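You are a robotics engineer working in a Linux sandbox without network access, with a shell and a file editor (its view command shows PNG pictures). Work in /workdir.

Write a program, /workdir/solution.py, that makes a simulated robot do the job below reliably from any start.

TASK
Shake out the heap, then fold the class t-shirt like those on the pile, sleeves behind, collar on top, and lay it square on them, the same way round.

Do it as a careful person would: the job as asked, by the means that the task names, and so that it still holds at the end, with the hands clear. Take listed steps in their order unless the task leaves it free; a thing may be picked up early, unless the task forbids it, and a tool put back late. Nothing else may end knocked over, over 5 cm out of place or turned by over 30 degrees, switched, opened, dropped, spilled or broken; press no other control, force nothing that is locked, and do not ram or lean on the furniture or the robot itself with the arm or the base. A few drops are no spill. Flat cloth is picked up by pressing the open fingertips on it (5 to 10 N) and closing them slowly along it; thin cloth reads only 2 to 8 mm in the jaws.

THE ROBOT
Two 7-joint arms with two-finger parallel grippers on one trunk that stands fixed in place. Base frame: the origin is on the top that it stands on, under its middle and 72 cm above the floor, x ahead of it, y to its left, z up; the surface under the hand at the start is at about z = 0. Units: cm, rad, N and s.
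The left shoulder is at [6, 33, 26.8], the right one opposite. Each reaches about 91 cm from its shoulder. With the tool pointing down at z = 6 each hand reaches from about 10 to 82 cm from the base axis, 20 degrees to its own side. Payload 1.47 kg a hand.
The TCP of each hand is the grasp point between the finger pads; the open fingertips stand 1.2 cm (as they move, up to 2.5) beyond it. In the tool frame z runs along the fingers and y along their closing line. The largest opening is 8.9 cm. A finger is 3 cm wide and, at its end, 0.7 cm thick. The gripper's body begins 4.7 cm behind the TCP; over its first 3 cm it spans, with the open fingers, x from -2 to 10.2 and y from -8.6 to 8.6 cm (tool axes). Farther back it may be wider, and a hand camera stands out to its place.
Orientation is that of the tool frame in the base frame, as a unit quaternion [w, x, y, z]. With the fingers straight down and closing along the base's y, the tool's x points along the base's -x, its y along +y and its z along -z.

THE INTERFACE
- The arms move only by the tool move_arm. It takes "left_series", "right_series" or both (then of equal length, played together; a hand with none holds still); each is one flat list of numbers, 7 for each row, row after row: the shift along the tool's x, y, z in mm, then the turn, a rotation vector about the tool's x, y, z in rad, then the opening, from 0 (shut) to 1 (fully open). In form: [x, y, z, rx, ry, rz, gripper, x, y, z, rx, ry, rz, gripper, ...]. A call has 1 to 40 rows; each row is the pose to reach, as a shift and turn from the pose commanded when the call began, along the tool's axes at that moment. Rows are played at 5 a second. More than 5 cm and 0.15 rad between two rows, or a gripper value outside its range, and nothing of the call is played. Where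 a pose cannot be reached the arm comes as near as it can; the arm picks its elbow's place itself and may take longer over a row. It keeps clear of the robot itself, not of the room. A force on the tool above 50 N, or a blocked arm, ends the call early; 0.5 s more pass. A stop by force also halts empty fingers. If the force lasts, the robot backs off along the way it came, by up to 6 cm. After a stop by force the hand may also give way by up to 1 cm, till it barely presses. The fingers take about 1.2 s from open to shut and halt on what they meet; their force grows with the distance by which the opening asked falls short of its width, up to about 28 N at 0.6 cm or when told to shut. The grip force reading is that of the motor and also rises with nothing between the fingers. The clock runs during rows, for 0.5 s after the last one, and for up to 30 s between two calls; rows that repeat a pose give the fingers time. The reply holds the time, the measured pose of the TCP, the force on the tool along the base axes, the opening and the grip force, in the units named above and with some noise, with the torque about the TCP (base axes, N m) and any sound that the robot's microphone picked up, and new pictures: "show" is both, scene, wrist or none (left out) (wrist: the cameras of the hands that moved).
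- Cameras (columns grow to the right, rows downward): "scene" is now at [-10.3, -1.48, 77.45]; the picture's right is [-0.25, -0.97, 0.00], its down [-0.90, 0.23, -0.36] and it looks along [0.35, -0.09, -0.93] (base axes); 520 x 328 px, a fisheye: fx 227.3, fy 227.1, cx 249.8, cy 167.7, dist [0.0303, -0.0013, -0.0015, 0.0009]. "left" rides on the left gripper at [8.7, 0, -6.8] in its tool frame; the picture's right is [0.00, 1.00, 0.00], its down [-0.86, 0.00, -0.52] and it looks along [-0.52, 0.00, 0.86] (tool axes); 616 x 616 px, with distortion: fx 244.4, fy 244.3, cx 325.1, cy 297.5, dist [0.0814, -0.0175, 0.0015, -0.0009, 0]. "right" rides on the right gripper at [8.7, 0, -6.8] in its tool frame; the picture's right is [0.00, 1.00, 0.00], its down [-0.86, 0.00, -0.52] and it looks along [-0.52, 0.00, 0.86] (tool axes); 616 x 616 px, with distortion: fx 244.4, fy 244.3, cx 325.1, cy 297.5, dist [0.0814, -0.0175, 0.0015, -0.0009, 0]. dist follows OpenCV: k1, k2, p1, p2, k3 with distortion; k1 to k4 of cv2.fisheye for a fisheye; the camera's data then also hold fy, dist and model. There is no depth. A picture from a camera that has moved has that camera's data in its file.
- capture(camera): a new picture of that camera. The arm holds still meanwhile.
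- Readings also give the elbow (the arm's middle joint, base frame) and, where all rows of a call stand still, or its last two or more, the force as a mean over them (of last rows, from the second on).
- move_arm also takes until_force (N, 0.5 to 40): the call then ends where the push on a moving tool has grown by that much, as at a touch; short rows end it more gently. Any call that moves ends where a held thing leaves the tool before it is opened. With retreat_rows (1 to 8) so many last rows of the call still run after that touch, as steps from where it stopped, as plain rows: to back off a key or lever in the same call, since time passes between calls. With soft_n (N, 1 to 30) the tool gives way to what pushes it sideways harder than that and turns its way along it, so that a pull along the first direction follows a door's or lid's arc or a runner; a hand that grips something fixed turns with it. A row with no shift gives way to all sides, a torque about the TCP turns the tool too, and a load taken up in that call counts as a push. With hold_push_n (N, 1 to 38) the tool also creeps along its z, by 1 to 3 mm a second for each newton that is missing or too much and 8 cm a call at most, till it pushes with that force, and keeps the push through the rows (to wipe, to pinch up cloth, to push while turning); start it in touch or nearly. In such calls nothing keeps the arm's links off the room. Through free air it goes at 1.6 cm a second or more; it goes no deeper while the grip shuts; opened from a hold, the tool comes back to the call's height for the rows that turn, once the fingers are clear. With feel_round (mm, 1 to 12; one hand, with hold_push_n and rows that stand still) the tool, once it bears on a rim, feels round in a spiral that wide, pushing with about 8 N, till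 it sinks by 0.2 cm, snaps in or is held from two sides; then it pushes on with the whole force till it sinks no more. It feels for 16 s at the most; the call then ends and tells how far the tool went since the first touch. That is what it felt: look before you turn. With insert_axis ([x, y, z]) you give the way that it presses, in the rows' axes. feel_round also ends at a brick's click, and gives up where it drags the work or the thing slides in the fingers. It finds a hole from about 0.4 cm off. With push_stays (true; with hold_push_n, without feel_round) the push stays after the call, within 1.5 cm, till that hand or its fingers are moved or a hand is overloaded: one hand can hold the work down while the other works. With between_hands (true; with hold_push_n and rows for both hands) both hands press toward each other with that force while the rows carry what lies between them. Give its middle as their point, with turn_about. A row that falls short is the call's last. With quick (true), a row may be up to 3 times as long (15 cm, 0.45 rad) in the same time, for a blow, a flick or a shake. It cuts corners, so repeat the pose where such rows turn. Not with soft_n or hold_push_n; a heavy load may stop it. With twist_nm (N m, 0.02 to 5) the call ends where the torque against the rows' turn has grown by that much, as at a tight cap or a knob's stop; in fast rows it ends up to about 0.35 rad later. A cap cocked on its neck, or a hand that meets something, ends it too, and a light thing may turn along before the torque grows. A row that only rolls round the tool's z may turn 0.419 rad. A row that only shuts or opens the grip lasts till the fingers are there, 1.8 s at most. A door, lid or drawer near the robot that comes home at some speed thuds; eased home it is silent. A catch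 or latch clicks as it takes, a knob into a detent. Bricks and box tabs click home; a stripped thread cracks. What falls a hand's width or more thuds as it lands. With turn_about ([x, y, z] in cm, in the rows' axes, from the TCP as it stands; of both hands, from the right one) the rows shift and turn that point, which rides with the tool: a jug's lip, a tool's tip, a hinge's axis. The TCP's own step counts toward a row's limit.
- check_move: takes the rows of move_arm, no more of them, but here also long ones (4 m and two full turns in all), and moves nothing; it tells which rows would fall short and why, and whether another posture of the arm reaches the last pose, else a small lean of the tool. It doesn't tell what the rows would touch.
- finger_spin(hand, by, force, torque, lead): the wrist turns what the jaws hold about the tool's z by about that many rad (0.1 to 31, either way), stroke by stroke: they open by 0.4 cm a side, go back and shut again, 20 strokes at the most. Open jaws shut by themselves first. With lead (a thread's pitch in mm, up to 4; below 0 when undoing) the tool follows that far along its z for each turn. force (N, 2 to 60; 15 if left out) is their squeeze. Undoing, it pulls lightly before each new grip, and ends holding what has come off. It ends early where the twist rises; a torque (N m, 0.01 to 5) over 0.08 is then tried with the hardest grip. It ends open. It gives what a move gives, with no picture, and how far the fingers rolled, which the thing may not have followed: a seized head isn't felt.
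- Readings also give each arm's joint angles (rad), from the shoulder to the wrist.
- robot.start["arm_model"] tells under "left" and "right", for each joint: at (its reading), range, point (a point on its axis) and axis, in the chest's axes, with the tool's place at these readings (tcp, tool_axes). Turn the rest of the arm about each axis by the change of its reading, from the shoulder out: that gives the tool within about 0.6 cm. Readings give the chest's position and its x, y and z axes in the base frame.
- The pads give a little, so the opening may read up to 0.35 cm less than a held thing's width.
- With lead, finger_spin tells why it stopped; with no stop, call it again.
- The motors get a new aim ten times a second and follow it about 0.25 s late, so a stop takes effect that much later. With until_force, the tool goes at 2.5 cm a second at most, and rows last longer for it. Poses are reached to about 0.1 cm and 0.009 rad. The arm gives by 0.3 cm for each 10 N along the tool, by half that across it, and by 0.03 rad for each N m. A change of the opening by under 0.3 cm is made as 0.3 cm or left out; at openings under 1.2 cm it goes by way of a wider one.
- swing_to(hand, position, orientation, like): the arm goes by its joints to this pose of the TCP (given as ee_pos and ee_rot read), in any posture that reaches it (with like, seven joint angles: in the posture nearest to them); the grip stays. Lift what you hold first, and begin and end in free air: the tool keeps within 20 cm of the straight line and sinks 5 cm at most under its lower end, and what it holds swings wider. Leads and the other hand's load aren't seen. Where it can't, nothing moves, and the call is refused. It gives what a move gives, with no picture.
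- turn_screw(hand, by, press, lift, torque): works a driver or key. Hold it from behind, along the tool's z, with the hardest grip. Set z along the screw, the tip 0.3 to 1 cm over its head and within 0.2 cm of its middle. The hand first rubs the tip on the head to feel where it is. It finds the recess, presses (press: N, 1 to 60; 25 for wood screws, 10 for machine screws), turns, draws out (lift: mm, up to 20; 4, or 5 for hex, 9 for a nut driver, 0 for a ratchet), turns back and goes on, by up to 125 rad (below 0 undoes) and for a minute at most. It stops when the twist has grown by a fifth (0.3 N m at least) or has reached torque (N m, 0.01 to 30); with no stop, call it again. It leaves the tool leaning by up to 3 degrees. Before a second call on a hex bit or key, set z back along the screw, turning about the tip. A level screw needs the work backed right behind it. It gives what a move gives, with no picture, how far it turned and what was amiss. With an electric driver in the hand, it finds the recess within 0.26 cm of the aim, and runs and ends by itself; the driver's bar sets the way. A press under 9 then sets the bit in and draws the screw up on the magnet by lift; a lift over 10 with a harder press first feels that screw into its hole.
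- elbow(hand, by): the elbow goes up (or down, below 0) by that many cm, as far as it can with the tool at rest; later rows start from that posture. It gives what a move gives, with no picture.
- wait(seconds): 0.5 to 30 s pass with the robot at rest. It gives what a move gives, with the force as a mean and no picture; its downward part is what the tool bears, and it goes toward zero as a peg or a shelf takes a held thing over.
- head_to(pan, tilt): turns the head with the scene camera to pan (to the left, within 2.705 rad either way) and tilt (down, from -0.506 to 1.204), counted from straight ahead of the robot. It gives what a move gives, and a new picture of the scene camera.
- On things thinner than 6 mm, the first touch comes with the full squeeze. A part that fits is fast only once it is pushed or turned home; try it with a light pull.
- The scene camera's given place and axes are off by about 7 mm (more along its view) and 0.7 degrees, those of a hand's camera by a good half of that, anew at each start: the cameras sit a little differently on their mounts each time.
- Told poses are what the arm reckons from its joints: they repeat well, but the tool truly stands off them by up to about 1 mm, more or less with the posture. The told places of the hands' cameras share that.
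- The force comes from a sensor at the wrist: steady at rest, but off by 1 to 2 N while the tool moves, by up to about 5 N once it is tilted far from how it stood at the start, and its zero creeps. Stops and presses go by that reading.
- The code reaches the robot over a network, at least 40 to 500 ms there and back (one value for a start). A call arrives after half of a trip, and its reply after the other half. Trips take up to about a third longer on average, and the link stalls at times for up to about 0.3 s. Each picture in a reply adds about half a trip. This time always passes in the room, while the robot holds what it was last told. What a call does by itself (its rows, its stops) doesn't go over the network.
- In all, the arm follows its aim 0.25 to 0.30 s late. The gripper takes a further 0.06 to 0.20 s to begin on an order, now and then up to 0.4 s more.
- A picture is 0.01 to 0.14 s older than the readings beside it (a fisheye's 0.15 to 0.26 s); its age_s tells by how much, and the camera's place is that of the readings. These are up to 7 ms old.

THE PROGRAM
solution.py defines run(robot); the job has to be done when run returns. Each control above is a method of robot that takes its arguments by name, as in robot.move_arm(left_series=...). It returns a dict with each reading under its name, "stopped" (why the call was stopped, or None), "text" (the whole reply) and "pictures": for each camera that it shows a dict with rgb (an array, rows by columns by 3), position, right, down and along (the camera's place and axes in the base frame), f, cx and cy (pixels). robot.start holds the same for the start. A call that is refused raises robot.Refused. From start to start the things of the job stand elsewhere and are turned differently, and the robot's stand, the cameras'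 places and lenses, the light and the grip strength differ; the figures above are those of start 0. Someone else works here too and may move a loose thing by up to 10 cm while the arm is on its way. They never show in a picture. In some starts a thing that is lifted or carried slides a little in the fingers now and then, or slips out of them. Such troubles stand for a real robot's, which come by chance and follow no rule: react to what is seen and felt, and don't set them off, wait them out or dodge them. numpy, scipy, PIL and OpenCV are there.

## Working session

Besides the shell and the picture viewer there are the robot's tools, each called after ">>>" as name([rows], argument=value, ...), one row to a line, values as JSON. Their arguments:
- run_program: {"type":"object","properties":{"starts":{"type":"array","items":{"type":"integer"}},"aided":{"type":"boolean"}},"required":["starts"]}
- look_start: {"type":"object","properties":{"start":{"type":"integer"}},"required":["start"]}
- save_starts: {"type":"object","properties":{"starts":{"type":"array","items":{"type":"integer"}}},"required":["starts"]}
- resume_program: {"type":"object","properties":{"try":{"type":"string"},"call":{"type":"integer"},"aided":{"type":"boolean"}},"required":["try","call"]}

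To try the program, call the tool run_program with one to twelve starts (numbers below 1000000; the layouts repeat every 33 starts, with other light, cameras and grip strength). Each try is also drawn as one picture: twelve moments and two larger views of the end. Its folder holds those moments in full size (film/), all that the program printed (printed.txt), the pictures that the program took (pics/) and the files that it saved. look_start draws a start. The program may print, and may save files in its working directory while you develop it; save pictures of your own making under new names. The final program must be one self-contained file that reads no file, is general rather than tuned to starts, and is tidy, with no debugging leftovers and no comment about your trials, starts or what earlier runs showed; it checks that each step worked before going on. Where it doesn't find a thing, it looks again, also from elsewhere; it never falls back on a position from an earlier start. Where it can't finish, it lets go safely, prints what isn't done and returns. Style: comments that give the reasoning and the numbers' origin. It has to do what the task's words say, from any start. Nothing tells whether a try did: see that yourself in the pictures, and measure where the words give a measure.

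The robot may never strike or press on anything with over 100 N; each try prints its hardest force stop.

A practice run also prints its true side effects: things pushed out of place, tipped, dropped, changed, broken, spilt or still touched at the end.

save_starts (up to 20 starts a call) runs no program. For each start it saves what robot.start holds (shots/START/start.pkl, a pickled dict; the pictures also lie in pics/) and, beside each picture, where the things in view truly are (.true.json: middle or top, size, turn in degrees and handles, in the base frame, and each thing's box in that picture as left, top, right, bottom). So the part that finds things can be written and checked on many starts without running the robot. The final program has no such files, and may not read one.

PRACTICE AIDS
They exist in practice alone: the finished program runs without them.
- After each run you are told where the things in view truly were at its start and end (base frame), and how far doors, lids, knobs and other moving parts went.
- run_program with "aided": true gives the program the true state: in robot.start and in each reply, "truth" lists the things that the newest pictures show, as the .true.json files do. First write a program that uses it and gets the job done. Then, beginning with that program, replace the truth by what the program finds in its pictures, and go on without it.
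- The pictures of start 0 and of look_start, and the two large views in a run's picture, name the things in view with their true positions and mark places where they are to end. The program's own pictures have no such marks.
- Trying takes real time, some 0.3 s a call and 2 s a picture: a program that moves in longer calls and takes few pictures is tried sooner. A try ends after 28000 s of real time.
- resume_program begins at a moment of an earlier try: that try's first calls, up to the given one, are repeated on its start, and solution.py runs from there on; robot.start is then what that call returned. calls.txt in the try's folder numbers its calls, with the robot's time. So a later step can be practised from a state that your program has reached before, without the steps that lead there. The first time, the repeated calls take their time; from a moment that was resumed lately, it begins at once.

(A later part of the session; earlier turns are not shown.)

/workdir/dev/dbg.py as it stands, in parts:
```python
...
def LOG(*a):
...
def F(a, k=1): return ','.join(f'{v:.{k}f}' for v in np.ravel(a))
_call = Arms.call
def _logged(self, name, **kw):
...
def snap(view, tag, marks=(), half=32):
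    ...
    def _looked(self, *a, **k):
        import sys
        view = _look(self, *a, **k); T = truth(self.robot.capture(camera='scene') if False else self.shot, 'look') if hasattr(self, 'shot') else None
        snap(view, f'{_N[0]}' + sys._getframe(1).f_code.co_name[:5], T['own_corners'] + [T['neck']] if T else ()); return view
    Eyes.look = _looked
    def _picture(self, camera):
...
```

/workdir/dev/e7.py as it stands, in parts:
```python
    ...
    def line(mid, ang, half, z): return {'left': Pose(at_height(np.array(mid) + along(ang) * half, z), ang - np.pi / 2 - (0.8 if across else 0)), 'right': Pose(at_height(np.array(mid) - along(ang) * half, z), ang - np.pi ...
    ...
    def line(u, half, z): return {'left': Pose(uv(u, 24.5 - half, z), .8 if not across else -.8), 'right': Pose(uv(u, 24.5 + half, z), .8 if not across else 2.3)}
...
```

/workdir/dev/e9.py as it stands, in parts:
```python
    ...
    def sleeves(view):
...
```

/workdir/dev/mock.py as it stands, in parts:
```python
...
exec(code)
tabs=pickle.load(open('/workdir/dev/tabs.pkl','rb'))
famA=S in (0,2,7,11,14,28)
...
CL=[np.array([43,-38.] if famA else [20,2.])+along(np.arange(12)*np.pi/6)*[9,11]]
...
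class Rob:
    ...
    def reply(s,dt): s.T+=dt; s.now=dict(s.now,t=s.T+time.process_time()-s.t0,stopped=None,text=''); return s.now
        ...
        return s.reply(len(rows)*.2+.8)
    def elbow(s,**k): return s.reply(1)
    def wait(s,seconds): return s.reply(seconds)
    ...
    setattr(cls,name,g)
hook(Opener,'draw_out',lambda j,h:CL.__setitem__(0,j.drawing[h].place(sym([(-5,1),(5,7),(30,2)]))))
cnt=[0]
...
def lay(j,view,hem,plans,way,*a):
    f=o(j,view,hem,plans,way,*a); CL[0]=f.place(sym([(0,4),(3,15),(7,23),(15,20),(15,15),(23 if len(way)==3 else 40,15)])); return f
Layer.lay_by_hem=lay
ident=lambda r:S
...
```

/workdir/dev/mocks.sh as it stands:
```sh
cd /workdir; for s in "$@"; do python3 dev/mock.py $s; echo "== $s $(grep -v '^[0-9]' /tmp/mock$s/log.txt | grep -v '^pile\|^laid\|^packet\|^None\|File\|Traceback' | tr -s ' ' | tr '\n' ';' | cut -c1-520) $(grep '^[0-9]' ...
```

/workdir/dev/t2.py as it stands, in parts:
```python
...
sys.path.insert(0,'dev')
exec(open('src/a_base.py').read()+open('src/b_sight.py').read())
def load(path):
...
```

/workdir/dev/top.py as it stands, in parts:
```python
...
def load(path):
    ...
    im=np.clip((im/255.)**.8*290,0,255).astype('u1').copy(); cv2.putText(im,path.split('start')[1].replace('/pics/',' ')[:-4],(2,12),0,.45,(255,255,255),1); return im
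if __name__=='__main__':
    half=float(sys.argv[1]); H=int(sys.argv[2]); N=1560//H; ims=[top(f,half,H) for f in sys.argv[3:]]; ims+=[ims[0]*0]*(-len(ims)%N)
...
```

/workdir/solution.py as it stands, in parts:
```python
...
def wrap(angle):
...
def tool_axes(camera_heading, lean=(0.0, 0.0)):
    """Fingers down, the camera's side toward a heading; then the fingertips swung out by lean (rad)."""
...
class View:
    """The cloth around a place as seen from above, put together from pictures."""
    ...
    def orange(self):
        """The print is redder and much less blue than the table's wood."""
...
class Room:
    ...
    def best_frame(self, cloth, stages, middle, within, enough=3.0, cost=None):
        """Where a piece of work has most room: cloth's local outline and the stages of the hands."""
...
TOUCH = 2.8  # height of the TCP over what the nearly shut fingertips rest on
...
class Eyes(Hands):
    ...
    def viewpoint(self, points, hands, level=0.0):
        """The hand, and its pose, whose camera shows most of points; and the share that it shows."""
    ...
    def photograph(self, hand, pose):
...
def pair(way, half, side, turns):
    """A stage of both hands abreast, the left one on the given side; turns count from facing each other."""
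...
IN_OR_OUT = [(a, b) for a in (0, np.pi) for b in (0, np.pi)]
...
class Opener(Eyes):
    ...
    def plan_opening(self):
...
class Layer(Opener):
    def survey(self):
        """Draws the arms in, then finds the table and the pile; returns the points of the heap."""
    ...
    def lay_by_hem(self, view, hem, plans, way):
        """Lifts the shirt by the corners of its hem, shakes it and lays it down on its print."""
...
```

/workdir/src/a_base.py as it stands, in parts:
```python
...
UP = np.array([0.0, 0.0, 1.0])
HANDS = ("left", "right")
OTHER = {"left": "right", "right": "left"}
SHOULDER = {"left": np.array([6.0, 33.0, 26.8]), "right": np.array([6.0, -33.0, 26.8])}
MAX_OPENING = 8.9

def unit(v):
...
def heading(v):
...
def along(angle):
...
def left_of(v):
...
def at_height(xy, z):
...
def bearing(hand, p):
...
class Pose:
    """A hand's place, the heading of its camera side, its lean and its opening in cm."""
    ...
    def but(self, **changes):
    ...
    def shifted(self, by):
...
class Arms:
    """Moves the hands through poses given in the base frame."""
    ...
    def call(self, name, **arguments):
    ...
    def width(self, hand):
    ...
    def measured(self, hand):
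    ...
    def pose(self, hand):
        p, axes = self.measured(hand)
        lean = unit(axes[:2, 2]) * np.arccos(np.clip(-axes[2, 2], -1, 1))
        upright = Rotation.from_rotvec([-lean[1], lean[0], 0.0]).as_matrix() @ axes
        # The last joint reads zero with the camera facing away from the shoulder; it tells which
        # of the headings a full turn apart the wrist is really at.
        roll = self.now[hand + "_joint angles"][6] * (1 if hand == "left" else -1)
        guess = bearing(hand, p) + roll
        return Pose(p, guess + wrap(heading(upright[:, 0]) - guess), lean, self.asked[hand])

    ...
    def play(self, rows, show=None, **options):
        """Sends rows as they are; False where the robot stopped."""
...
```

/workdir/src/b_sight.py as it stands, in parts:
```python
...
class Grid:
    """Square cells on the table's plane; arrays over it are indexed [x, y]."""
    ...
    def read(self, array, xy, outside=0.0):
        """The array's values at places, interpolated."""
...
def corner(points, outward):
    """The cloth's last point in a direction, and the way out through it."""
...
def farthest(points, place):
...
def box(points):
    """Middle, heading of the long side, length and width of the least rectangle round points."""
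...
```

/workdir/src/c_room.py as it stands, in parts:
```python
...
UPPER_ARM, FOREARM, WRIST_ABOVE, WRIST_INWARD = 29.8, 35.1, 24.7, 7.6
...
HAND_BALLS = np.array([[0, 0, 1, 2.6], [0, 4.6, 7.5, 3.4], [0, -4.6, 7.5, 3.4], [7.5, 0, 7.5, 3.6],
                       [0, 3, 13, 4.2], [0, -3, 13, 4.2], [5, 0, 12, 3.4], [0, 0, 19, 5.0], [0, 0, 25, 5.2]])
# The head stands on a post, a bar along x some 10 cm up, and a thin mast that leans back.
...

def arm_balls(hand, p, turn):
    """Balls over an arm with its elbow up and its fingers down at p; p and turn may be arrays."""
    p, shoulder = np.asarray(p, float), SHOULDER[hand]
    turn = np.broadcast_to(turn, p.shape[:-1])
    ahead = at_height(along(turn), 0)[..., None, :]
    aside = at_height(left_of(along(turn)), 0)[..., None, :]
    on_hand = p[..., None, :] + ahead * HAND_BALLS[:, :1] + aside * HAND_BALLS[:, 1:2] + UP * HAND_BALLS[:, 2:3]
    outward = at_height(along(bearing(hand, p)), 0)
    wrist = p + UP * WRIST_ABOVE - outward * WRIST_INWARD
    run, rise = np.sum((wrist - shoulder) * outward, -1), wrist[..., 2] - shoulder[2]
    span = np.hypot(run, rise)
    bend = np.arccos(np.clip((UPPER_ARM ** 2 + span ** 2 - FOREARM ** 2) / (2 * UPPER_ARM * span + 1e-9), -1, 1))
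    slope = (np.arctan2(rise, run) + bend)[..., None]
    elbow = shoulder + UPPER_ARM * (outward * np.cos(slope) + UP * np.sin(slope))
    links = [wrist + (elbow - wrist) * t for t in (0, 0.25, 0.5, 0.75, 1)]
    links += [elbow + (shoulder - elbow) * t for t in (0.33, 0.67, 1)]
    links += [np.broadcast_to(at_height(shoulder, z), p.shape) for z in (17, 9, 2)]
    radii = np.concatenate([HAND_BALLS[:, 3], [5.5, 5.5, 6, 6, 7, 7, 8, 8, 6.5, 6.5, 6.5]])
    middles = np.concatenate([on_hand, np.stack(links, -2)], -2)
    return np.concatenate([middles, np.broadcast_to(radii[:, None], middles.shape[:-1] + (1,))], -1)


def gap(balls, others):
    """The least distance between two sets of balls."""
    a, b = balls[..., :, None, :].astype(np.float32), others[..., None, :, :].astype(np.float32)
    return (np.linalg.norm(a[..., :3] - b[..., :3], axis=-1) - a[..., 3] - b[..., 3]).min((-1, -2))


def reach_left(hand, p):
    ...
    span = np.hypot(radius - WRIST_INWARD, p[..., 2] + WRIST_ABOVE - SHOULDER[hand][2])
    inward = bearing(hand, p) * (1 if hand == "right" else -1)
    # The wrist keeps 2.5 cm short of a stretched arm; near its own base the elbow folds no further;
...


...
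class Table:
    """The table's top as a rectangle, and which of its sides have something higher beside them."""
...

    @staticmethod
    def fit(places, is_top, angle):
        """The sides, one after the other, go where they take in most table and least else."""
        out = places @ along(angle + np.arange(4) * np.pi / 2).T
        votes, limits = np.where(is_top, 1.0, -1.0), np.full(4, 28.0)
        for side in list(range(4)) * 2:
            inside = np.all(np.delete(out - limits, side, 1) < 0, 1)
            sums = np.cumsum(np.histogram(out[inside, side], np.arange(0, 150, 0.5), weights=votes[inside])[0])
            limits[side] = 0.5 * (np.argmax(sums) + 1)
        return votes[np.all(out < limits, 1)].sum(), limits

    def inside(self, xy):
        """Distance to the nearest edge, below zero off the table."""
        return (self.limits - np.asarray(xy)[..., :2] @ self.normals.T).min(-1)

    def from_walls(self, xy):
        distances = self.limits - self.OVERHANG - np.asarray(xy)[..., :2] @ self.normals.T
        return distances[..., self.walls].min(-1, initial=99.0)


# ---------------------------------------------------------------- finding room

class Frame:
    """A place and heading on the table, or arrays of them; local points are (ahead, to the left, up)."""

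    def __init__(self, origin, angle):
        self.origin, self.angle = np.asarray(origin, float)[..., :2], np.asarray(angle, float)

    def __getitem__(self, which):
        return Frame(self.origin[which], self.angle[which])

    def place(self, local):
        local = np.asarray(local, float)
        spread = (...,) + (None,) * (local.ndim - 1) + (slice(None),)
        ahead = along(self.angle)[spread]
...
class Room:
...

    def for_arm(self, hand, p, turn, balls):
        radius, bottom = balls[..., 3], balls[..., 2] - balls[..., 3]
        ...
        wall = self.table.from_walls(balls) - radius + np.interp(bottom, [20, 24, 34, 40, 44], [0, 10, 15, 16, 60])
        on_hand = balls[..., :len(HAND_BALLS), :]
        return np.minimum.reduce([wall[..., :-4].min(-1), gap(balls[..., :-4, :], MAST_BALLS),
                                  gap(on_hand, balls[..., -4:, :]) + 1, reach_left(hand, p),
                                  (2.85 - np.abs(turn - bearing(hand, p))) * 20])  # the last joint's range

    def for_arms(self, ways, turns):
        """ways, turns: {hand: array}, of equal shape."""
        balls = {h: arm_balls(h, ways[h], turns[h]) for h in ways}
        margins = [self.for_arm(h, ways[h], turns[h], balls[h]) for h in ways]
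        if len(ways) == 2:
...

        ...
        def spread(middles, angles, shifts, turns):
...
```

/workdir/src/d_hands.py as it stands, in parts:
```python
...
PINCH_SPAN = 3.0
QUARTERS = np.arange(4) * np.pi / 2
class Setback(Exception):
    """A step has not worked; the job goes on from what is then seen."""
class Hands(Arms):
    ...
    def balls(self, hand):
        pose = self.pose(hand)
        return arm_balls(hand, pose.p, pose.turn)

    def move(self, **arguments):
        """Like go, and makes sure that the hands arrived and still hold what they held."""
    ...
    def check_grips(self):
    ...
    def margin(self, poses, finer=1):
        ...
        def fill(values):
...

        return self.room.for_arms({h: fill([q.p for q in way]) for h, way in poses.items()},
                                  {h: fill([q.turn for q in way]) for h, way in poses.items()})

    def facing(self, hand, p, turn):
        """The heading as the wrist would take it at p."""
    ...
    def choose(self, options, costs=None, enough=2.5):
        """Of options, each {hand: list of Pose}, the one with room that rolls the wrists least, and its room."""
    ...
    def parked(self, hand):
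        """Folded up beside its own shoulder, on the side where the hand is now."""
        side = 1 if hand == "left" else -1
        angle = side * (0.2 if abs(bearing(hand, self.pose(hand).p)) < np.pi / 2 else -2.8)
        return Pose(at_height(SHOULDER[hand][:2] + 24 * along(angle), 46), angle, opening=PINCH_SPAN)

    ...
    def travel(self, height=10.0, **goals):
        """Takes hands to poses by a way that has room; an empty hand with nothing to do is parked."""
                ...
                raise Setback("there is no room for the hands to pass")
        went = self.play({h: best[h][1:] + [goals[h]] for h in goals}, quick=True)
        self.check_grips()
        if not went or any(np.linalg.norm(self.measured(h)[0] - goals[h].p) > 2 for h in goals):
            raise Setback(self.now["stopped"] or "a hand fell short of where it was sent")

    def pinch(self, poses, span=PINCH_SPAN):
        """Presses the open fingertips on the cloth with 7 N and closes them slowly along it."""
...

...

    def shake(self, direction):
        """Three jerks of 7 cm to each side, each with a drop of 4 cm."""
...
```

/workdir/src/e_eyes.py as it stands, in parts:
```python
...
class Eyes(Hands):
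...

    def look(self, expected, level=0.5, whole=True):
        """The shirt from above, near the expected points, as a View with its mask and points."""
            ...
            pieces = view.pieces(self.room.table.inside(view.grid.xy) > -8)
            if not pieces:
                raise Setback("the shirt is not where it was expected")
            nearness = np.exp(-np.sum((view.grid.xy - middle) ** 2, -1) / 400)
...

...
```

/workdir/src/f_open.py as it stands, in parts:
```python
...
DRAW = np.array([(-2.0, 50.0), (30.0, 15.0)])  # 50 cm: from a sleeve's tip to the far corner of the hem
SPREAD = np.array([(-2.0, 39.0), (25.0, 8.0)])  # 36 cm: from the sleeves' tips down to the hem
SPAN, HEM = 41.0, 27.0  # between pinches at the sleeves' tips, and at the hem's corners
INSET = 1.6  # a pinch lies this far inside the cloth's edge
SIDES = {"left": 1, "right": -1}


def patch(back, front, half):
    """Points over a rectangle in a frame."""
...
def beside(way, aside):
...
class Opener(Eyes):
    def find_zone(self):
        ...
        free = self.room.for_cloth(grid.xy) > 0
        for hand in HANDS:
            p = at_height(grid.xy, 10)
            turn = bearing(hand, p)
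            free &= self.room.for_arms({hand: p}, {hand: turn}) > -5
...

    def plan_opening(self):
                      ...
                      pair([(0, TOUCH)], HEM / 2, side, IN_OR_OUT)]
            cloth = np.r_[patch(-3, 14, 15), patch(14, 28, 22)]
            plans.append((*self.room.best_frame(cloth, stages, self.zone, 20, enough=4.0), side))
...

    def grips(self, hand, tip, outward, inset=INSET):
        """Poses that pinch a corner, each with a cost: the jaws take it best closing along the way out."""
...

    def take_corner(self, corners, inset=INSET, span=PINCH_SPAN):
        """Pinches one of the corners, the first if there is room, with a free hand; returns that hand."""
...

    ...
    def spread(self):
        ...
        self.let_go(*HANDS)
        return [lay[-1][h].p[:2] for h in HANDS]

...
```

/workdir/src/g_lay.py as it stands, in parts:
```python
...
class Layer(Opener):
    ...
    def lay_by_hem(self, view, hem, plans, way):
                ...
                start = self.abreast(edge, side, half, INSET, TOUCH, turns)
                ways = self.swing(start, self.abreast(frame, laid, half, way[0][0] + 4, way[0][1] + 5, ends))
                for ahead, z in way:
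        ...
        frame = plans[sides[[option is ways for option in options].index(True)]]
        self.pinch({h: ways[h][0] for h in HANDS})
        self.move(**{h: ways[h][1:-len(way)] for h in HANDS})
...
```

View /workdir/v/a.jpg

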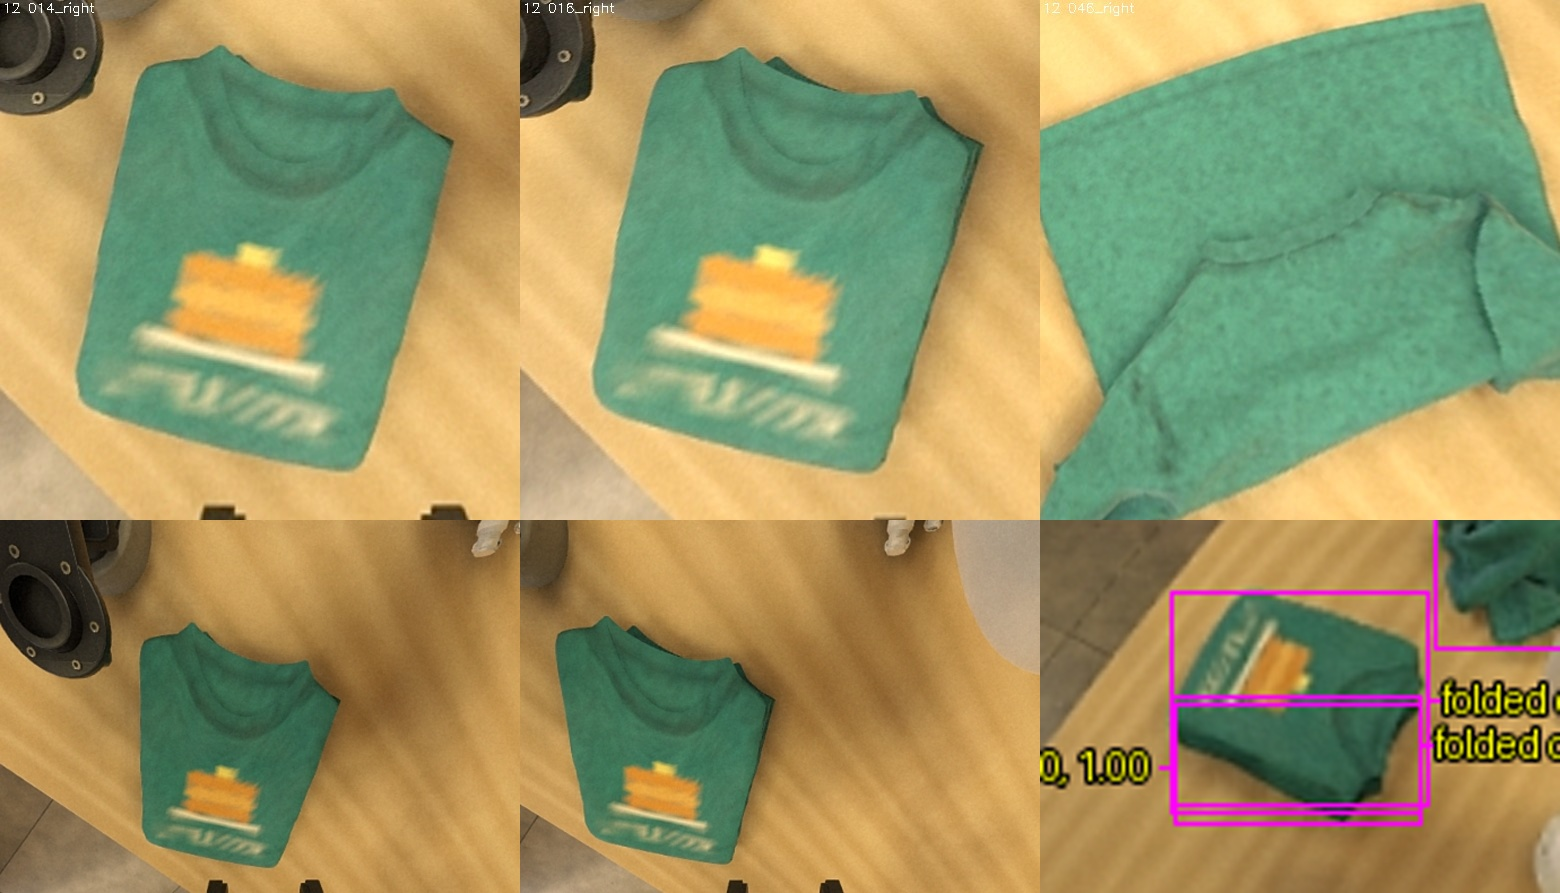

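```bash
cd /workdir && python3 - <<'E'
import re
def sub(path, old, new, n=1):
    s=open(path).read(); assert old in s,(path,old[:60]); open(path,'w').write(s.replace(old,new) if n==0 else s.replace(old,new,n))
# ---- room: lean and ideal joints
s=open('src/c_room.py').read()
a=s.index('def arm_balls'); b=s.index('def gap(')
s=s[:a]+'''def elbow_up(hand, p):
    """The upper arm's slope and the elbow's inner angle, with the elbow up and the fingers down at p."""
    run = np.linalg.norm(p[..., :2] - SHOULDER[hand][:2], axis=-1) - WRIST_INWARD
    rise = p[..., 2] + WRIST_ABOVE - SHOULDER[hand][2]
    span = np.hypot(run, rise) + 1e-9
    bend = np.arccos(np.clip((UPPER_ARM ** 2 + span ** 2 - FOREARM ** 2) / (2 * UPPER_ARM * span), -1, 1))
    inner = np.arccos(np.clip((UPPER_ARM ** 2 + FOREARM ** 2 - span ** 2) / (2 * UPPER_ARM * FOREARM), -1, 1))
    return np.arctan2(rise, run) + bend, inner


def upright_joints(hand, pose):
    """The joint angles with the whole arm in one upright plane; the constants are the links' cranks."""
    slope, inner = elbow_up(hand, pose.p)
    shoulder, elbow, angle = np.pi / 2 - slope - 0.177, np.pi - inner + 0.4, bearing(hand, pose.p)
    joints = [-SIDES[hand] * angle, shoulder, 0, elbow, 0, np.pi - elbow - shoulder, SIDES[hand] * (pose.turn - angle)]
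    return [float(joint) for joint in joints]


def arm_balls(hand, p, turn, lean=(0.0, 0.0)):
    """Balls over an arm with its elbow up and its TCP at p; p, turn and lean may be arrays."""
    p, shoulder = np.asarray(p, float), SHOULDER[hand]
    turn = np.broadcast_to(turn, p.shape[:-1])
    ahead = at_height(along(turn), 0)[..., None, :]
    aside = at_height(left_of(along(turn)), 0)[..., None, :]
    offsets = ahead * HAND_BALLS[:, :1] + aside * HAND_BALLS[:, 1:2] + UP * HAND_BALLS[:, 2:3]
    if np.any(lean):
        way, tilt = at_height(unit(lean), 0)[..., None, :], np.linalg.norm(lean, axis=-1)[..., None, None]
        out, up = np.sum(offsets * way, -1, keepdims=True), offsets[..., 2:]
        offsets = offsets + (np.cos(tilt) - 1) * (way * out + UP * up) + np.sin(tilt) * (UP * out - way * up)
    on_hand = p[..., None, :] + offsets
    flange = on_hand[..., -1, :]
    outward = at_height(along(bearing(hand, flange)), 0)
    wrist = flange - outward * WRIST_INWARD
    slope = elbow_up(hand, flange - WRIST_ABOVE * UP)[0][..., None]
    elbow = shoulder + UPPER_ARM * (outward * np.cos(slope) + UP * np.sin(slope))
    links = [wrist + (elbow - wrist) * t for t in (0, 0.25, 0.5, 0.75, 1)]
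    links += [elbow + (shoulder - elbow) * t for t in (0.33, 0.67, 1)]
    links += [np.broadcast_to(at_height(shoulder, z), p.shape) for z in (17, 9, 2)]
    radii = np.concatenate([HAND_BALLS[:, 3], [5.5, 5.5, 6, 6, 7, 7, 8, 8, 6.5, 6.5, 6.5]])
    middles = np.concatenate([on_hand, np.stack(links, -2)], -2)
    return np.concatenate([middles, np.broadcast_to(radii[:, None], middles.shape[:-1] + (1,))], -1)


'''+s[b:]
s=s.replace("[0, 0, 19, 5.0], [0, 0, 25, 5.2]])","[0, 0, 19, 5.0], [0, 0, WRIST_ABOVE, 5.2]])")
s=s.replace("def for_arm(self, hand, p, turn, balls):","def for_arm(self, hand, turn, balls):")
s=s.replace("""        on_hand = balls[..., :len(HAND_BALLS), :]
""","""        on_hand = balls[..., :len(HAND_BALLS), :]
        p = on_hand[..., -1, :3] - WRIST_ABOVE * UP
""")
s=s.replace('''    def for_arms(self, ways, turns):
        """ways, turns: {hand: array}, of equal shape."""
        balls = {h: arm_balls(h, ways[h], turns[h]) for h in ways}
        margins = [self.for_arm(h, ways[h], turns[h], balls[h]) for h in ways]''','''    def for_arms(self, ways, turns, leans=None):
        """ways, turns, leans: {hand: array}, of equal length."""
        balls = {h: arm_balls(h, ways[h], turns[h], leans[h] if leans else 0) for h in ways}
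        margins = [self.for_arm(h, turns[h], balls[h]) for h in ways]''')
open('src/c_room.py','w').write(s)
sub('src/a_base.py','OTHER = {"left": "right", "right": "left"}\n','OTHER = {"left": "right", "right": "left"}\nSIDES = {"left": 1, "right": -1}\n')
sub('src/a_base.py','[6] * (1 if hand == "left" else -1)','[6] * SIDES[hand]')
sub('src/f_open.py','SIDES = {"left": 1, "right": -1}\n','')
sub('src/c_room.py','bearing(hand, p) * (1 if hand == "right" else -1)','-SIDES[hand] * bearing(hand, p)')
# ---- hands
sub('src/d_hands.py','return arm_balls(hand, pose.p, pose.turn)','return arm_balls(hand, pose.p, pose.turn, pose.lean)')
sub('src/d_hands.py','''        return self.room.for_arms({h: fill([q.p for q in way]) for h, way in poses.items()},
                                  {h: fill([q.turn for q in way]) for h, way in poses.items()})''','''        return self.room.for_arms(*({h: fill([getattr(q, part) for q in way]) for h, way in poses.items()}
                                    for part in ("p", "turn", "lean")))''')
sub('src/d_hands.py','''        side = 1 if hand == "left" else -1
        angle = side * (''','''        angle = SIDES[hand] * (''')
sub('src/d_hands.py','''        went = self.play({h: best[h][1:] + [goals[h]] for h in goals}, quick=True)
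        self.check_grips()
        if not went or any(np.linalg.norm(self.measured(h)[0] - goals[h].p) > 2 for h in goals):
            raise Setback(self.now["stopped"] or "a hand fell short of where it was sent")
''','''        self.follow({h: best[h] + [goals[h]] for h in goals})

    def follow(self, rows):
        """Plays rows from the second on, and sets the arms upright after each 0.9 rad round their bases."""
        rounds = np.max([np.cumsum(np.abs(np.diff([bearing(h, q.p) for q in way]))) for h, way in rows.items()], 0)
        high = np.flatnonzero(np.min([[q.p[2] for q in way] for way in rows.values()], 0) > 9.5)
        stops = {*(np.flatnonzero(np.diff(rounds // 0.9)) + 1), len(rounds)}
        if len(high) and high[-1] > 0 and rounds[-1] % 0.9 > 0.4:
            stops.add(high[-1])
        first = 0
        for stop in sorted(stops):
            went = self.play({h: way[first + 1:stop + 1] for h, way in rows.items()}, quick=True)
            self.check_grips()
            if not went or any(np.linalg.norm(self.measured(h)[0] - way[stop].p) > 2 for h, way in rows.items()):
                raise Setback(self.now["stopped"] or "a hand fell short of where it was sent")
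            self.straighten(*rows)
            first = stop

    def straighten(self, *hands):
        """Rows turn the third joint along with the first, till the elbow lies on its side; a swing undoes that."""
        for hand in hands:
            pose = self.pose(hand)
            if abs(self.now[hand + "_joint angles"][2]) > 0.25 and pose.p[2] > 9:
                try:
                    self.call("swing_to", hand=hand, position=self.now[hand + "_ee_pos"],
                              orientation=self.now[hand + "_ee_rot"], like=upright_joints(hand, pose))
                except self.robot.Refused:
                    pass
''')
s=open('src/d_hands.py').read()
a=s.index('    def pinch('); b=s.index('    def shake(')
s=s[:a]+'''    def pinch(self, poses, span=PINCH_SPAN, inward=None):
        """Presses the open fingertips on the cloth with 7 N and closes them slowly along it.

        A hand that comes up empty tries once more, wider and a little toward the place inward.
        """
        for last in (False, True):
            self.travel(**{h: q.but(p=q.p + 0.3 * UP, opening=span) for h, q in poses.items()})
            openings = [span, span] + list(np.arange(span - 0.7, 0.8, -0.7)) + [0.0]
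            self.play({h: [self.pose(h).but(opening=o) for o in openings] for h in poses}, hold_push_n=7)
            self.holding |= set(poses)
            empty = [h for h in poses if self.width(h) < 0.08]
            if last or not empty or inward is None:
                break
            self.let_go(*empty, rise=6.0)
            poses, span = {h: poses[h].shifted(1.5 * at_height(unit(inward - poses[h].p[:2]), 0)) for h in empty}, span + 1
        self.check_grips()

    def let_go(self, *hands, rise=9.0, span=PINCH_SPAN):
        ways = {}
        for hand in hands:
            pose = self.pose(hand).but(opening=span)
            ways[hand] = [pose, pose.but(p=pose.p + rise * UP, lean=(0.0, 0.0))]
        self.holding -= set(hands)
        if ways:
            self.move(**ways)

'''+s[b:]
open('src/d_hands.py','w').write(s)
# ---- opening
s=open('src/f_open.py').read()
s=s.replace('''SPREAD = np.array([(-2.0, 39.0), (25.0, 8.0)])''','''DROP = np.array([(-2.0, 42.0), (32.0, 5.0)])  # a shirt taken just anywhere hangs 25 to 45 cm
SPREAD = np.array([(-2.0, 39.0), (28.0, 4.5)])''')
s=s.replace("patch(14, 28, 22)]","patch(14, 30, 22)]")
a=s.index('    def take_corner('); b=s.index('    @staticmethod\n    def swing')
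s=s[:a]+'''    def take_corner(self, corners, inward, inset=INSET, span=PINCH_SPAN):
        """Pinches one of the corners, the first if there is room, with a free hand; returns that hand."""
        options, costs = [], []
        for hand in sorted(set(HANDS) - self.holding):
            for rank, (tip, outward) in enumerate(corners):
                for pose, cost in self.grips(hand, tip, outward, inset):
                    options.append({hand: [pose]})
                    costs.append(cost + 1.5 * rank)
        option, room = self.choose(options, costs)
        if room < -1:
            raise Setback("no hand has room at the shirt's corner")
        ((hand, (pose,)),) = option.items()
        self.pinch({hand: pose}, span, inward)
        return hand

    def take_corners(self, corners, inward):
        """Pinches a corner with each hand at once; False where there is no room for that."""
        options, costs = [], []
        for left, left_cost in self.grips("left", *corners["left"]):
            for right, right_cost in self.grips("right", *corners["right"]):
                options.append({"left": [left], "right": [right]})
                costs.append(left_cost + right_cost)
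        option, room = self.choose(options, costs)
        if room > 0:
            self.pinch({h: way[0] for h, way in option.items()}, inward=inward)
        return room > 0

    def draw_out(self, hand, way):
        """Shakes the hanging shirt and lays it out lengthwise, so that what hung lowest lies farthest back."""
        frame = self.drawing[hand]
        places = frame.place(beside(np.linspace(*way, 4), 0))
        turns = [self.facing(hand, places.mean(0), frame.angle + turn) for turn in np.arange(8) * np.pi / 4]
        # With its camera away from the far end, the hand leaves most room for the other one.
        costs = [0.5 * (1 - np.cos(turn - frame.angle)) for turn in turns]
        poses = self.choose([{hand: [Pose(p, turn) for p in places]} for turn in turns], costs)[0][hand]
        self.travel(height=DRAW[0, 1] + 6, **{hand: poses[0].but(p=at_height(places[0], DRAW[0, 1] + 2))})
        self.shake(along(frame.angle))
        self.move(**{hand: poses})

    def take_diagonal(self, view):
        """What hangs lowest is a true corner; hung by that, the lowest is the corner diagonally across."""
        angle = box(view.points)[1]
        ends = [corner(view.points, along(angle + turn)) for turn in QUARTERS[[0, 2, 1, 3]]]
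        hand = self.take_corner(ends, view.points.mean(0), inset=2.5, span=4.0)
        self.draw_out(hand, DROP)
        for _ in range(3):
            frame, held = self.drawing[hand], self.pose(hand)
            if held.p[2] > DROP[1, 1] + 2:
                self.move(**{hand: held.but(p=frame.place([DROP[1, 0], 0, DROP[1, 1]]))})
            self.let_go(hand)
            view = self.look(frame.place(patch(0, 34, 10)))
            hand = self.take_corner([farthest(view.points, frame.place([60, 0]))], view.points.mean(0))
            self.draw_out(hand, DRAW)
            frame = self.drawing[hand]
            view = self.look(frame.place(patch(-12, 14, 9)), whole=False, needed=False)
            if view and frame.local(view.points)[:, 0].min() < 3:
                points = view.points[frame.local(view.points)[:, 0] < 15]
                self.take_corner([farthest(points, frame.place([40, 0]))], points.mean(0))
                return
        raise Setback("the shirt does not hang out to its full length")

'''+s[b:]
s=s.replace("        return [lay[-1][h].p[:2] for h in HANDS]","        return {h: lay[-1][h].p[:2] for h in HANDS}")
a=s.index('    @staticmethod\n    def find_hem')
s=s[:a]+'''    @staticmethod
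    def find_hem(points):
        """A straight edge of the hem's length with square corners, as a frame toward the collar and that length."""
        found = []
        for angle in np.arange(24) * np.pi / 12:
            corners = [corner(points, along(angle + s * 0.75 * np.pi))[0] for s in (1, -1)]
            edge = Frame(np.mean(corners, 0), heading(corners[0] - corners[1]) - np.pi / 2)
            local, length = edge.local(points), np.linalg.norm(corners[0] - corners[1])
            if not HEM - 3 < length < HEM + 7 or local[:, 0].max() < 16:
                continue
            outline = [local[np.abs(local[:, 1] - b) < 1, 0].min(initial=9) for b in np.linspace(-0.42, 0.42, 9) * length]
            sides = [(s * local[np.abs(local[:, 0] - a) < 1, 1]).max(initial=0) - length / 2 for a in (3, 6, 9) for s in (1, -1)]
            if np.abs(outline).max() < 3 and np.abs(sides).max() < 4.5:
                found.append((np.abs(outline).mean() + np.abs(sides).mean() + 0.2 * abs(length - HEM - 3.5), edge, length))
        return min(found, key=lambda hem: hem[0])[1:] if found else None

    def open_out(self, view):
        """From any heap to a shirt whose hem lies straight; returns the view of it."""
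        self.take_diagonal(view)
        frame, _ = self.spreading
        for _ in range(3):
            held = self.spread()
            view = self.look(frame.place(patch(-5, 30, 21)))
            if self.find_hem(view.points):
                return view
            # Held by a sleeve and the far corner of the hem, the shirt trails its other sleeve,
            # which lies nearer to the hem's corner: so the far end and that tip are the two sleeves.
            tip, middle = corner(view.points, -along(frame.angle)), view.points.mean(0)
            hand = max(held, key=lambda h: np.linalg.norm(held[h] - tip[0]))
            near = view.points[np.linalg.norm(view.points - held[hand], axis=1) < 6]
            if not len(near) or not self.take_corners({hand: farthest(near, middle), OTHER[hand]: tip}, middle):
                self.take_diagonal(view)
        raise Setback("the hem does not come out straight")
'''
open('src/f_open.py','w').write(s)
sub('src/e_eyes.py','def look(self, expected, level=0.5, whole=True):','def look(self, expected, level=0.5, whole=True, needed=True):')
sub('src/e_eyes.py','''            if not pieces:
                raise Setback("the shirt is not where it was expected")''','''            if not pieces and not needed:
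                return None
            if not pieces:
                raise Setback("the shirt is not where it was expected")''')
sub('src/g_lay.py','''        for hand in HANDS:
            self.call("elbow", hand=hand, by=20)
''','''        self.straighten(*HANDS)
''')
sub('src/g_lay.py','self.pinch({h: ways[h][0] for h in HANDS})','self.pinch({h: ways[h][0] for h in HANDS}, inward=edge.place([15, 0]))')
sub('src/g_lay.py','way[0][0] + 4, way[0][1] + 5, ends))','way[0][0], way[0][1] + 2, ends))')
# mock
sub('dev/mock.py',"    def elbow(s,**k)","    def swing_to(s,**k): return s.reply(1)\n    def elbow(s,**k)")
sub('dev/mock.py',"lambda j,h:CL","lambda j,h,w:CL")
sub('dev/dbg.py',"_call = Arms.call","_call = Arms.call")
sub('dev/dbg.py',"_look(self, *a, **k); T =","_look(self, *a, **k)\n        if view is None: LOG('   nothing seen'); return None\n        T =")
E
python3 - <<'E'
import pickle,numpy as np,glob
exec(''.join(open(f).read() for f in sorted(glob.glob('/workdir/src/[a-d]_*.py'))))
class R: pass
for s in (0,3,12):
    r=R(); r.start=pickle.load(open(f'/workdir/shots/{s}/start.pkl','rb')); a=Arms(r)
    for h in HANDS: print(np.round(upright_joints(h,a.pose(h)),2), r.start[h+'_joint angles'])
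print([ (j['range']) for j in r.start['arm_model']['right']['joints']] if 'joints' in r.start['arm_model']['right'] else r.start['arm_model']['right'].keys())
E
cat dev/mocks.sh
```

```text
[ 0.97 -0.07  0.    1.71  0.    1.5  -2.17] [0.916, -0.075, 0.047, 1.712, 0.003, 1.504, -2.178]
[-0.6  -0.45  0.    2.17  0.    1.42  2.55] [-0.962, -0.478, 0.283, 2.169, 0.129, 1.433, 2.416]
[ 0.1  -0.62  0.    2.21  0.    1.55 -3.04] [1.431, -1.033, -0.689, 2.154, -0.604, 1.847, -2.293]
[ 0.74 -0.11  0.    1.92  0.    1.33 -2.4 ] [0.649, -0.115, 0.082, 1.922, 0.009, 1.332, -2.412]
[-0.1  -0.47  0.    2.12  0.    1.49 -3.24] [1.311, -0.948, -0.81, 2.065, -0.646, 1.787, -2.543]
[ 0.7   0.17  0.    1.52  0.    1.45 -2.44] [0.557, 0.168, 0.157, 1.52, -0.026, 1.456, -2.426]
dict_keys(['at', 'range', 'point', 'axis', 'slides', 'tcp', 'tool_axes'])
cd /workdir; for s in "$@"; do python3 dev/mock.py $s; echo "== $s $(grep -v '^[0-9]' /tmp/mock$s/log.txt | grep -v '^pile\|^laid\|^packet\|^None\|File\|Traceback' | tr -s ' ' | tr '\n' ';' | cut -c1-520) $(grep '^[0-9]' /tmp/mock$s/log.txt | tail -1 | cut -c1-40)"; done
```

```bash
cd /workdir && mkdir -p state && cat > dev/e10.py <<'E'

def _outline(pts, step=5):
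    pts = np.array(pts, float); pts = np.r_[pts, pts[::-1] * [1, -1]]
    return np.concatenate([np.linspace(a, b, max(1, int(np.linalg.norm(b - a) / step)), endpoint=False) for a, b in zip(pts, np.roll(pts, -1, 0))])
def tipped(xy, z, turn, lean, opening=0.0):
    """Pose whose fingertips are at xy, z"""
    return Pose(at_height(xy, z + 0.2) - (TOUCH - 0.2) * tool_axes(turn, lean)[:, 2], turn, lean, opening)
def arc(j, h, start, end, quarter, lean, land):
    d = unit(end - start); L = np.linalg.norm(end - start); turn = j.facing(h, (start + end) / 2, heading(d) + quarter * np.pi / 2)
    return [tipped(start + d * L * (1 - np.cos(np.pi * s)) / 2, .42 * L * np.sin(np.pi * s) + land * s, turn, -d * lean * s) for s in (0, .2, .4, .6, .8, 1)]
def fold_over(j, moves, quarters, lean, span, inward, land=1.0, both=True):
    options = []
    if both and len(moves) == 2:
        for hs in (HANDS, HANDS[::-1]):
            for q0 in quarters:
                for q1 in quarters:
                    options.append({h: arc(j, h, *m, q, lean, land) for h, m, q in zip(hs, moves, (q0, q1))})
        o, room = j.choose(options)
        if room > 0:
            j.pinch({h: w[0] for h, w in o.items()}, span, inward); j.move(**{h: w[1:] for h, w in o.items()}, step=3); j.let_go(*HANDS, span=span); return
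        LOG('   one at a time')
    for m in moves:
        o, room = j.choose([{h: arc(j, h, *m, q, lean, land)} for h in HANDS for q in quarters]); ((h, way),) = o.items()
        j.pinch({h: way[0]}, span, inward); j.move(**{h: way[1:]}, step=3); j.let_go(h, span=span)
def end_view(j, tag='end'):
    pile = j.pile
    hand, pose, _ = j.viewpoint(pile.frame.origin + 14 * along(np.arange(12) * np.pi / 6), HANDS, level=3.0)
    pic = j.photograph(hand, pose); snap(View([(pic, ())], pile.frame.origin, 8.0, half=20, cell=.125), tag, pile.frame.place(_outline([(-11.4, 0), (-11.4, 9.4), (11.4, 9.4), (11.4, 0)], 3)))
    LOG([t for t in j.shot.get('truth', []) if 'teal' in t['name']])
def carry(j, edge, length, C):
    pile = j.pile; options = []; qs = (0, 2) if C == 1 else (1, -1); span = 6.0 if C == 1 else 3.0
    inset = 2.0 if C == 1 else 1.0
    p = edge.place([inset, 0]); H = 6.3; top = 11.2
    for h in HANDS:
        for t in qs:
            t0 = j.facing(h, p, edge.angle + t * np.pi / 2)
            up = [Pose(edge.place([a, 0, z]), t0) for a, z in ((inset, TOUCH), (inset + 3, 12), (length - 6, length + 1), (length - 4, length + 12))]
            for flip in (0, 1):
                t1 = j.facing(h, pile.frame.origin, pile.frame.angle + np.pi + t * np.pi / 2)
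                ahead = along(pile.frame.angle); lean = 0.5 * flip * (C != 1)
                down = [tipped(pile.frame.place([a, 0]), H + z, t1, ahead * lean * s) for a, z, s in ((top + 2, length + 4, 0), (top, length - 1, 0), (0, length / 2 - 1, .5), (inset + 1 - top, 1.5, 1))]
                options.append({h: up + down})
    o, room = j.choose(options, [0 if np.any(next(iter(o.values()))[-1].lean) else 1.5 for o in options]); ((h, way),) = o.items()
    j.pinch({h: way[0]}, span); j.move(**{h: way[1:4]}, show='scene')
    oh = OTHER[h]
    j.travel(height=38, **{h: way[4]}); j.call('head_to', pan=-2.4 if pile.frame.origin[0] < 0 else 0, tilt=1.2); j.move(**{h: way[5:]}, step=3, show='both')
    if C == 1:
        j.play({h: [j.pose(h).but(opening=o) for o in (0, 0, 1.5, 2.5, 3.5, 4.5, 5.5, 6.5)]}, hold_push_n=3); j.let_go(h, span=6.5)
    else: j.let_go(h)
    end_view(j)
@guarded
def run(robot):
    import os
    j = Layer(robot); sid = ident(robot); k = [1, 3, 4, 5, 9, 12, 13, 15, 6, 8, 34, 35].index(sid) if sid in [1, 3, 4, 5, 9, 12, 13, 15, 6, 8, 34, 35] else 0
    V = k % 4; C = (k // 4 + k) % 2
    heap = j.survey(); p = j.pile
    LOG('pile', F(p.frame.origin), F(np.degrees(p.frame.angle)), F([p.length, p.width, p.height]), 'variant', V, C, os.getcwd())
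    j.plan_opening()
    way = [(-11, 47), (-5, 42.5), (32, 9), (39, 3.2)]
    cloth = np.r_[_outline([(-3, 4), (0, 15), (5, 23), (15, 20), (15, 15), (40, 15)]), patch(5, 37, 9)]
    plans = {}
    for side in (1, -1):
        stages = [pair([way[0], np.mean(way[1:3], 0), way[3]], HEM / 2, side, IN_OR_OUT)] + [[{h: (np.array(w), t)} for h in HANDS for t in QUARTERS] for s in (1, -1) for w in ([(7, s * 20.5, 2.7), (7, -s * 2, 3)], [(38, s * 13.5, 2.7), (38, s * 5.4, 3)])]
        plans[side], m = j.room.best_frame(cloth, stages, j.zone, 20, enough=6); LOG('final', side, F(plans[side].origin), F(np.degrees(wrap(plans[side].angle))), round(m, 1))
    j.call('head_to', pan=0 if j.zone[0] > 0 else -2.7, tilt=1.2)
    view = j.look(heap, level=2.0); lays = 0
    for attempt in range(6):
        try:
            if view is None: view = j.look(j.zone + patch(-25, 25, 25))
            hem = j.find_hem(view.points)
            if not hem or lays > 2: view = j.open_out(view); hem = j.find_hem(view.points); lays = 0
            frame = j.lay_by_hem(view, hem, plans, way); j.let_go(*HANDS); lays += 1
            area = frame.place(cloth); view = j.look(area); hem = j.find_hem(view.points)
            if not hem: LOG('no hem'); continue
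            edge, width = hem; loc = edge.local(view.points); top = loc[:, 0].max(); up = view.area(view.orange() & view.mask)
            LOG('laid', F(frame.local(edge.origin)), F(np.degrees(wrap(edge.angle - frame.angle - np.pi))), 'width', F(width), 'top', F(top), 'span', F([loc[:, 1].min(), loc[:, 1].max()]), 'area', view.area(view.mask), 'print', up)
            if up < 2 and top > 36: break
        except Setback as e:
            LOG('SETBACK', e); view = None
            if j.holding: j.let_go(*j.holding, rise=3)
    else: return
    pickle.dump(dict(table=vars(j.room.table), pile=(p.frame.origin, p.frame.angle, p.length, p.width, p.height), area=area, zone=j.zone), open('state.pkl', 'wb'))
    LOG('FLAT')
    W = 9.5; quarters, lean, span, both = [((1, -1), 0, 3, True), ((1, -1), .55, 2.2, True), ((0, 2), .7, 3, True), ((1, -1), .55, 3, False)][V]
    take = span / 2 + .5 if V != 2 else .8
    for s in (1, -1):
        tip, out = corner(view.points, along(edge.angle + s * (np.pi / 2 - .3))); a, b = edge.local(tip - 2.2 * out); b0 = width / 2 - (1.2 if V != 2 else 1.8)
        fold_over(j, [(edge.place([a, b]), edge.place([a, s * (2 * W + take) - b])), (edge.place([2.2, s * b0]), edge.place([2.2, s * (2 * W + take - b0)]))], quarters, lean, span, edge.place([20, 0]), both=both)
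        j.look(area)
    view = j.look(area); loc = edge.local(view.points); a0 = np.percentile(loc[np.abs(loc[:, 1]) < 5, 0], .5); top = loc[:, 0].max(); e = 2 * (top - 22.5) - a0 - 1.5 - take - .7
    LOG('strip', F(box(view.points)[2:]))
    bs = (7, -7) if both else (0,)
    fold_over(j, [(edge.place([a0 + 1.5, b]), edge.place([e, b])) for b in bs], quarters, lean, span, edge.place([20, 0]), land=2.0)
    view = j.look(area, level=1.5); loc = edge.local(view.points); a0 = np.percentile(loc[np.abs(loc[:, 1]) < 2, 0], .5)
    LOG('PACKET', F(box(view.points)[2:])); near = loc[loc[:, 0] < a0 + 8, 1]
    carry(j, Frame(edge.place([a0, (near.max() + near.min()) / 2]), edge.angle), loc[:, 0].max() - a0, C)
E
cat src/*.py dev/dbg.py dev/e10.py > solution.py && sed -i "s/(23 if len(way)==3 else 40,15)/(40,15)/" dev/mock.py && time bash dev/mocks.sh 1 6 10 0
```

```text
== 1 final 1 18.6,-19.1 39.3 -2.2;final -1 47.2,-3.6 -177.1 -3.8; room draw_out 1.7; room spread 0.5; room lay_by_hem -6.1;SETBACK there is no room to lift the shirt by its hem; room lay_by_hem -6.2;SETBACK there is no room to lift the shirt by its hem; room lay_by_hem -6.2;SETBACK there is no room to lift the shirt by its hem; room lay_by_hem -6.2;SETBACK there is no room to lift the shirt by its hem; room lay_by_hem -6.2;SETBACK there is no room to lift the shirt by its hem; room lay_by_hem -6.2;SETBACK there is no ro 51 [10 t=111.9] follow<travel L 25.9,-8.
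== 6 final 1 16.8,-14.7 47.9 -2.1;final -1 28.9,6.5 -120.0 -5.3; room spread -0.4; room lay_by_hem -6.2;SETBACK there is no room to lift the shirt by its hem; room lay_by_hem -6.2;SETBACK there is no room to lift the shirt by its hem; room lay_by_hem -6.2;SETBACK there is no room to lift the shirt by its hem; room lay_by_hem -6.2;SETBACK there is no room to lift the shirt by its hem; room lay_by_hem -6.2;SETBACK there is no room to lift the shirt by its hem; room lay_by_hem -6.2;SETBACK there is no room to lift the shir 52 [10 t=111.3] follow<travel L 25.9,-4.
== 10 final 1 15.3,-12.2 54.3 -3.5;final -1 5.3,2.8 42.1 -4.9; room spread -1.9; room lay_by_hem -2.1;SETBACK there is no room to lift the shirt by its hem; room lay_by_hem -2.1;SETBACK there is no room to lift the shirt by its hem; room lay_by_hem -2.1;SETBACK there is no room to lift the shirt by its hem; room lay_by_hem -2.1;SETBACK there is no room to lift the shirt by its hem; room lay_by_hem -2.1;SETBACK there is no room to lift the shirt by its hem; room lay_by_hem -2.1;SETBACK there is no room to lift the shirt b 61 [12 t=124.7] follow<travel L 29.5,37.
== 0 final 1 -20.3,-3.3 120.0 -8.1;final -1 -16.2,-4.0 152.9 -2.6; room draw_out -1.4; room spread -0.5; room lay_by_hem -4.3;SETBACK there is no room to lift the shirt by its hem; room lay_by_hem -5.4;SETBACK there is no room to lift the shirt by its hem; room lay_by_hem -5.4;SETBACK there is no room to lift the shirt by its hem; room lay_by_hem -5.4;SETBACK there is no room to lift the shirt by its hem; room lay_by_hem -5.4;SETBACK there is no room to lift the shirt by its hem; room lay_by_hem -5.4;SETBACK there is no 61 [13 t=122.8] follow<travel L -27.6,-4
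real	0m50.134s
user	0m49.148s
sys	0m1.847s
```

```bash
cd /workdir && cat > dev/lay.py <<'E'
import sys,glob,pickle,json,cv2,numpy as np
exec(''.join(open(f).read() for f in sorted(glob.glob('src/*.py'))))
tabs=pickle.load(open('dev/tabs.pkl','rb'))
def table(s): t=Table.__new__(Table); t.__dict__.update(tabs[s]); return t
def pile(s):
    for f in glob.glob(f'shots/{s}/pics/*.true.json'):
        d=json.load(open(f)); d=d if isinstance(d,list) else d.get('things',d)
        for t in d:
            if 'folded' in t['name']: return np.array(t.get('centre',t.get('middle'))[:2]), np.radians(t['yaw']+90)
def draw(s,H=260,extra=None):
    g=Grid((0,0),80,160/H); t=table(s); im=np.full(g.xy.shape[:2]+(3,),60,'u1')
    im[t.inside(g.xy)>0]=(110,170,210); im[t.from_walls(g.xy)<0]=(200,200,200)
    P=lambda p:tuple(int(v) for v in ((np.asarray(p)[:2]-g.corner)/g.cell)[::-1])
    for h in HANDS: cv2.circle(im,P(SHOULDER[h]),int(6.5/g.cell),(255,255,255),-1); cv2.circle(im,P(SHOULDER[h]),int(51/g.cell),(255,120,120),1)
    cv2.line(im,P((-8,0)),P((4,0)),(0,0,0),int(8/g.cell))
    p=pile(s)
    if p: f=Frame(*p); cv2.fillPoly(im,[np.array([P(q) for q in f.place([(-11,-9),(-11,9),(11,9),(14,0),(11,-9)])])],(80,130,30))
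    for poly,col in extra or []: cv2.polylines(im,[np.array([P(q) for q in poly])],True,col,1)
    im=np.ascontiguousarray(im[::-1,::-1]); cv2.putText(im,str(s),(2,14),0,.5,(0,0,255),2); return im
def sheet(ims,N=6):
    ims=ims+[ims[0]*0]*(-len(ims)%N); cv2.imwrite('v/a.jpg',np.vstack([np.hstack(ims[i:i+N]) for i in range(0,len(ims),N)]))
if __name__=='__main__':
    print(sorted(tabs)); sheet([draw(s,222) for s in sorted(tabs)],7)
E
python3 dev/lay.py
```

```text
[0, 1, 2, 6, 7, 10, 11, 14, 17, 20, 25, 28]
```

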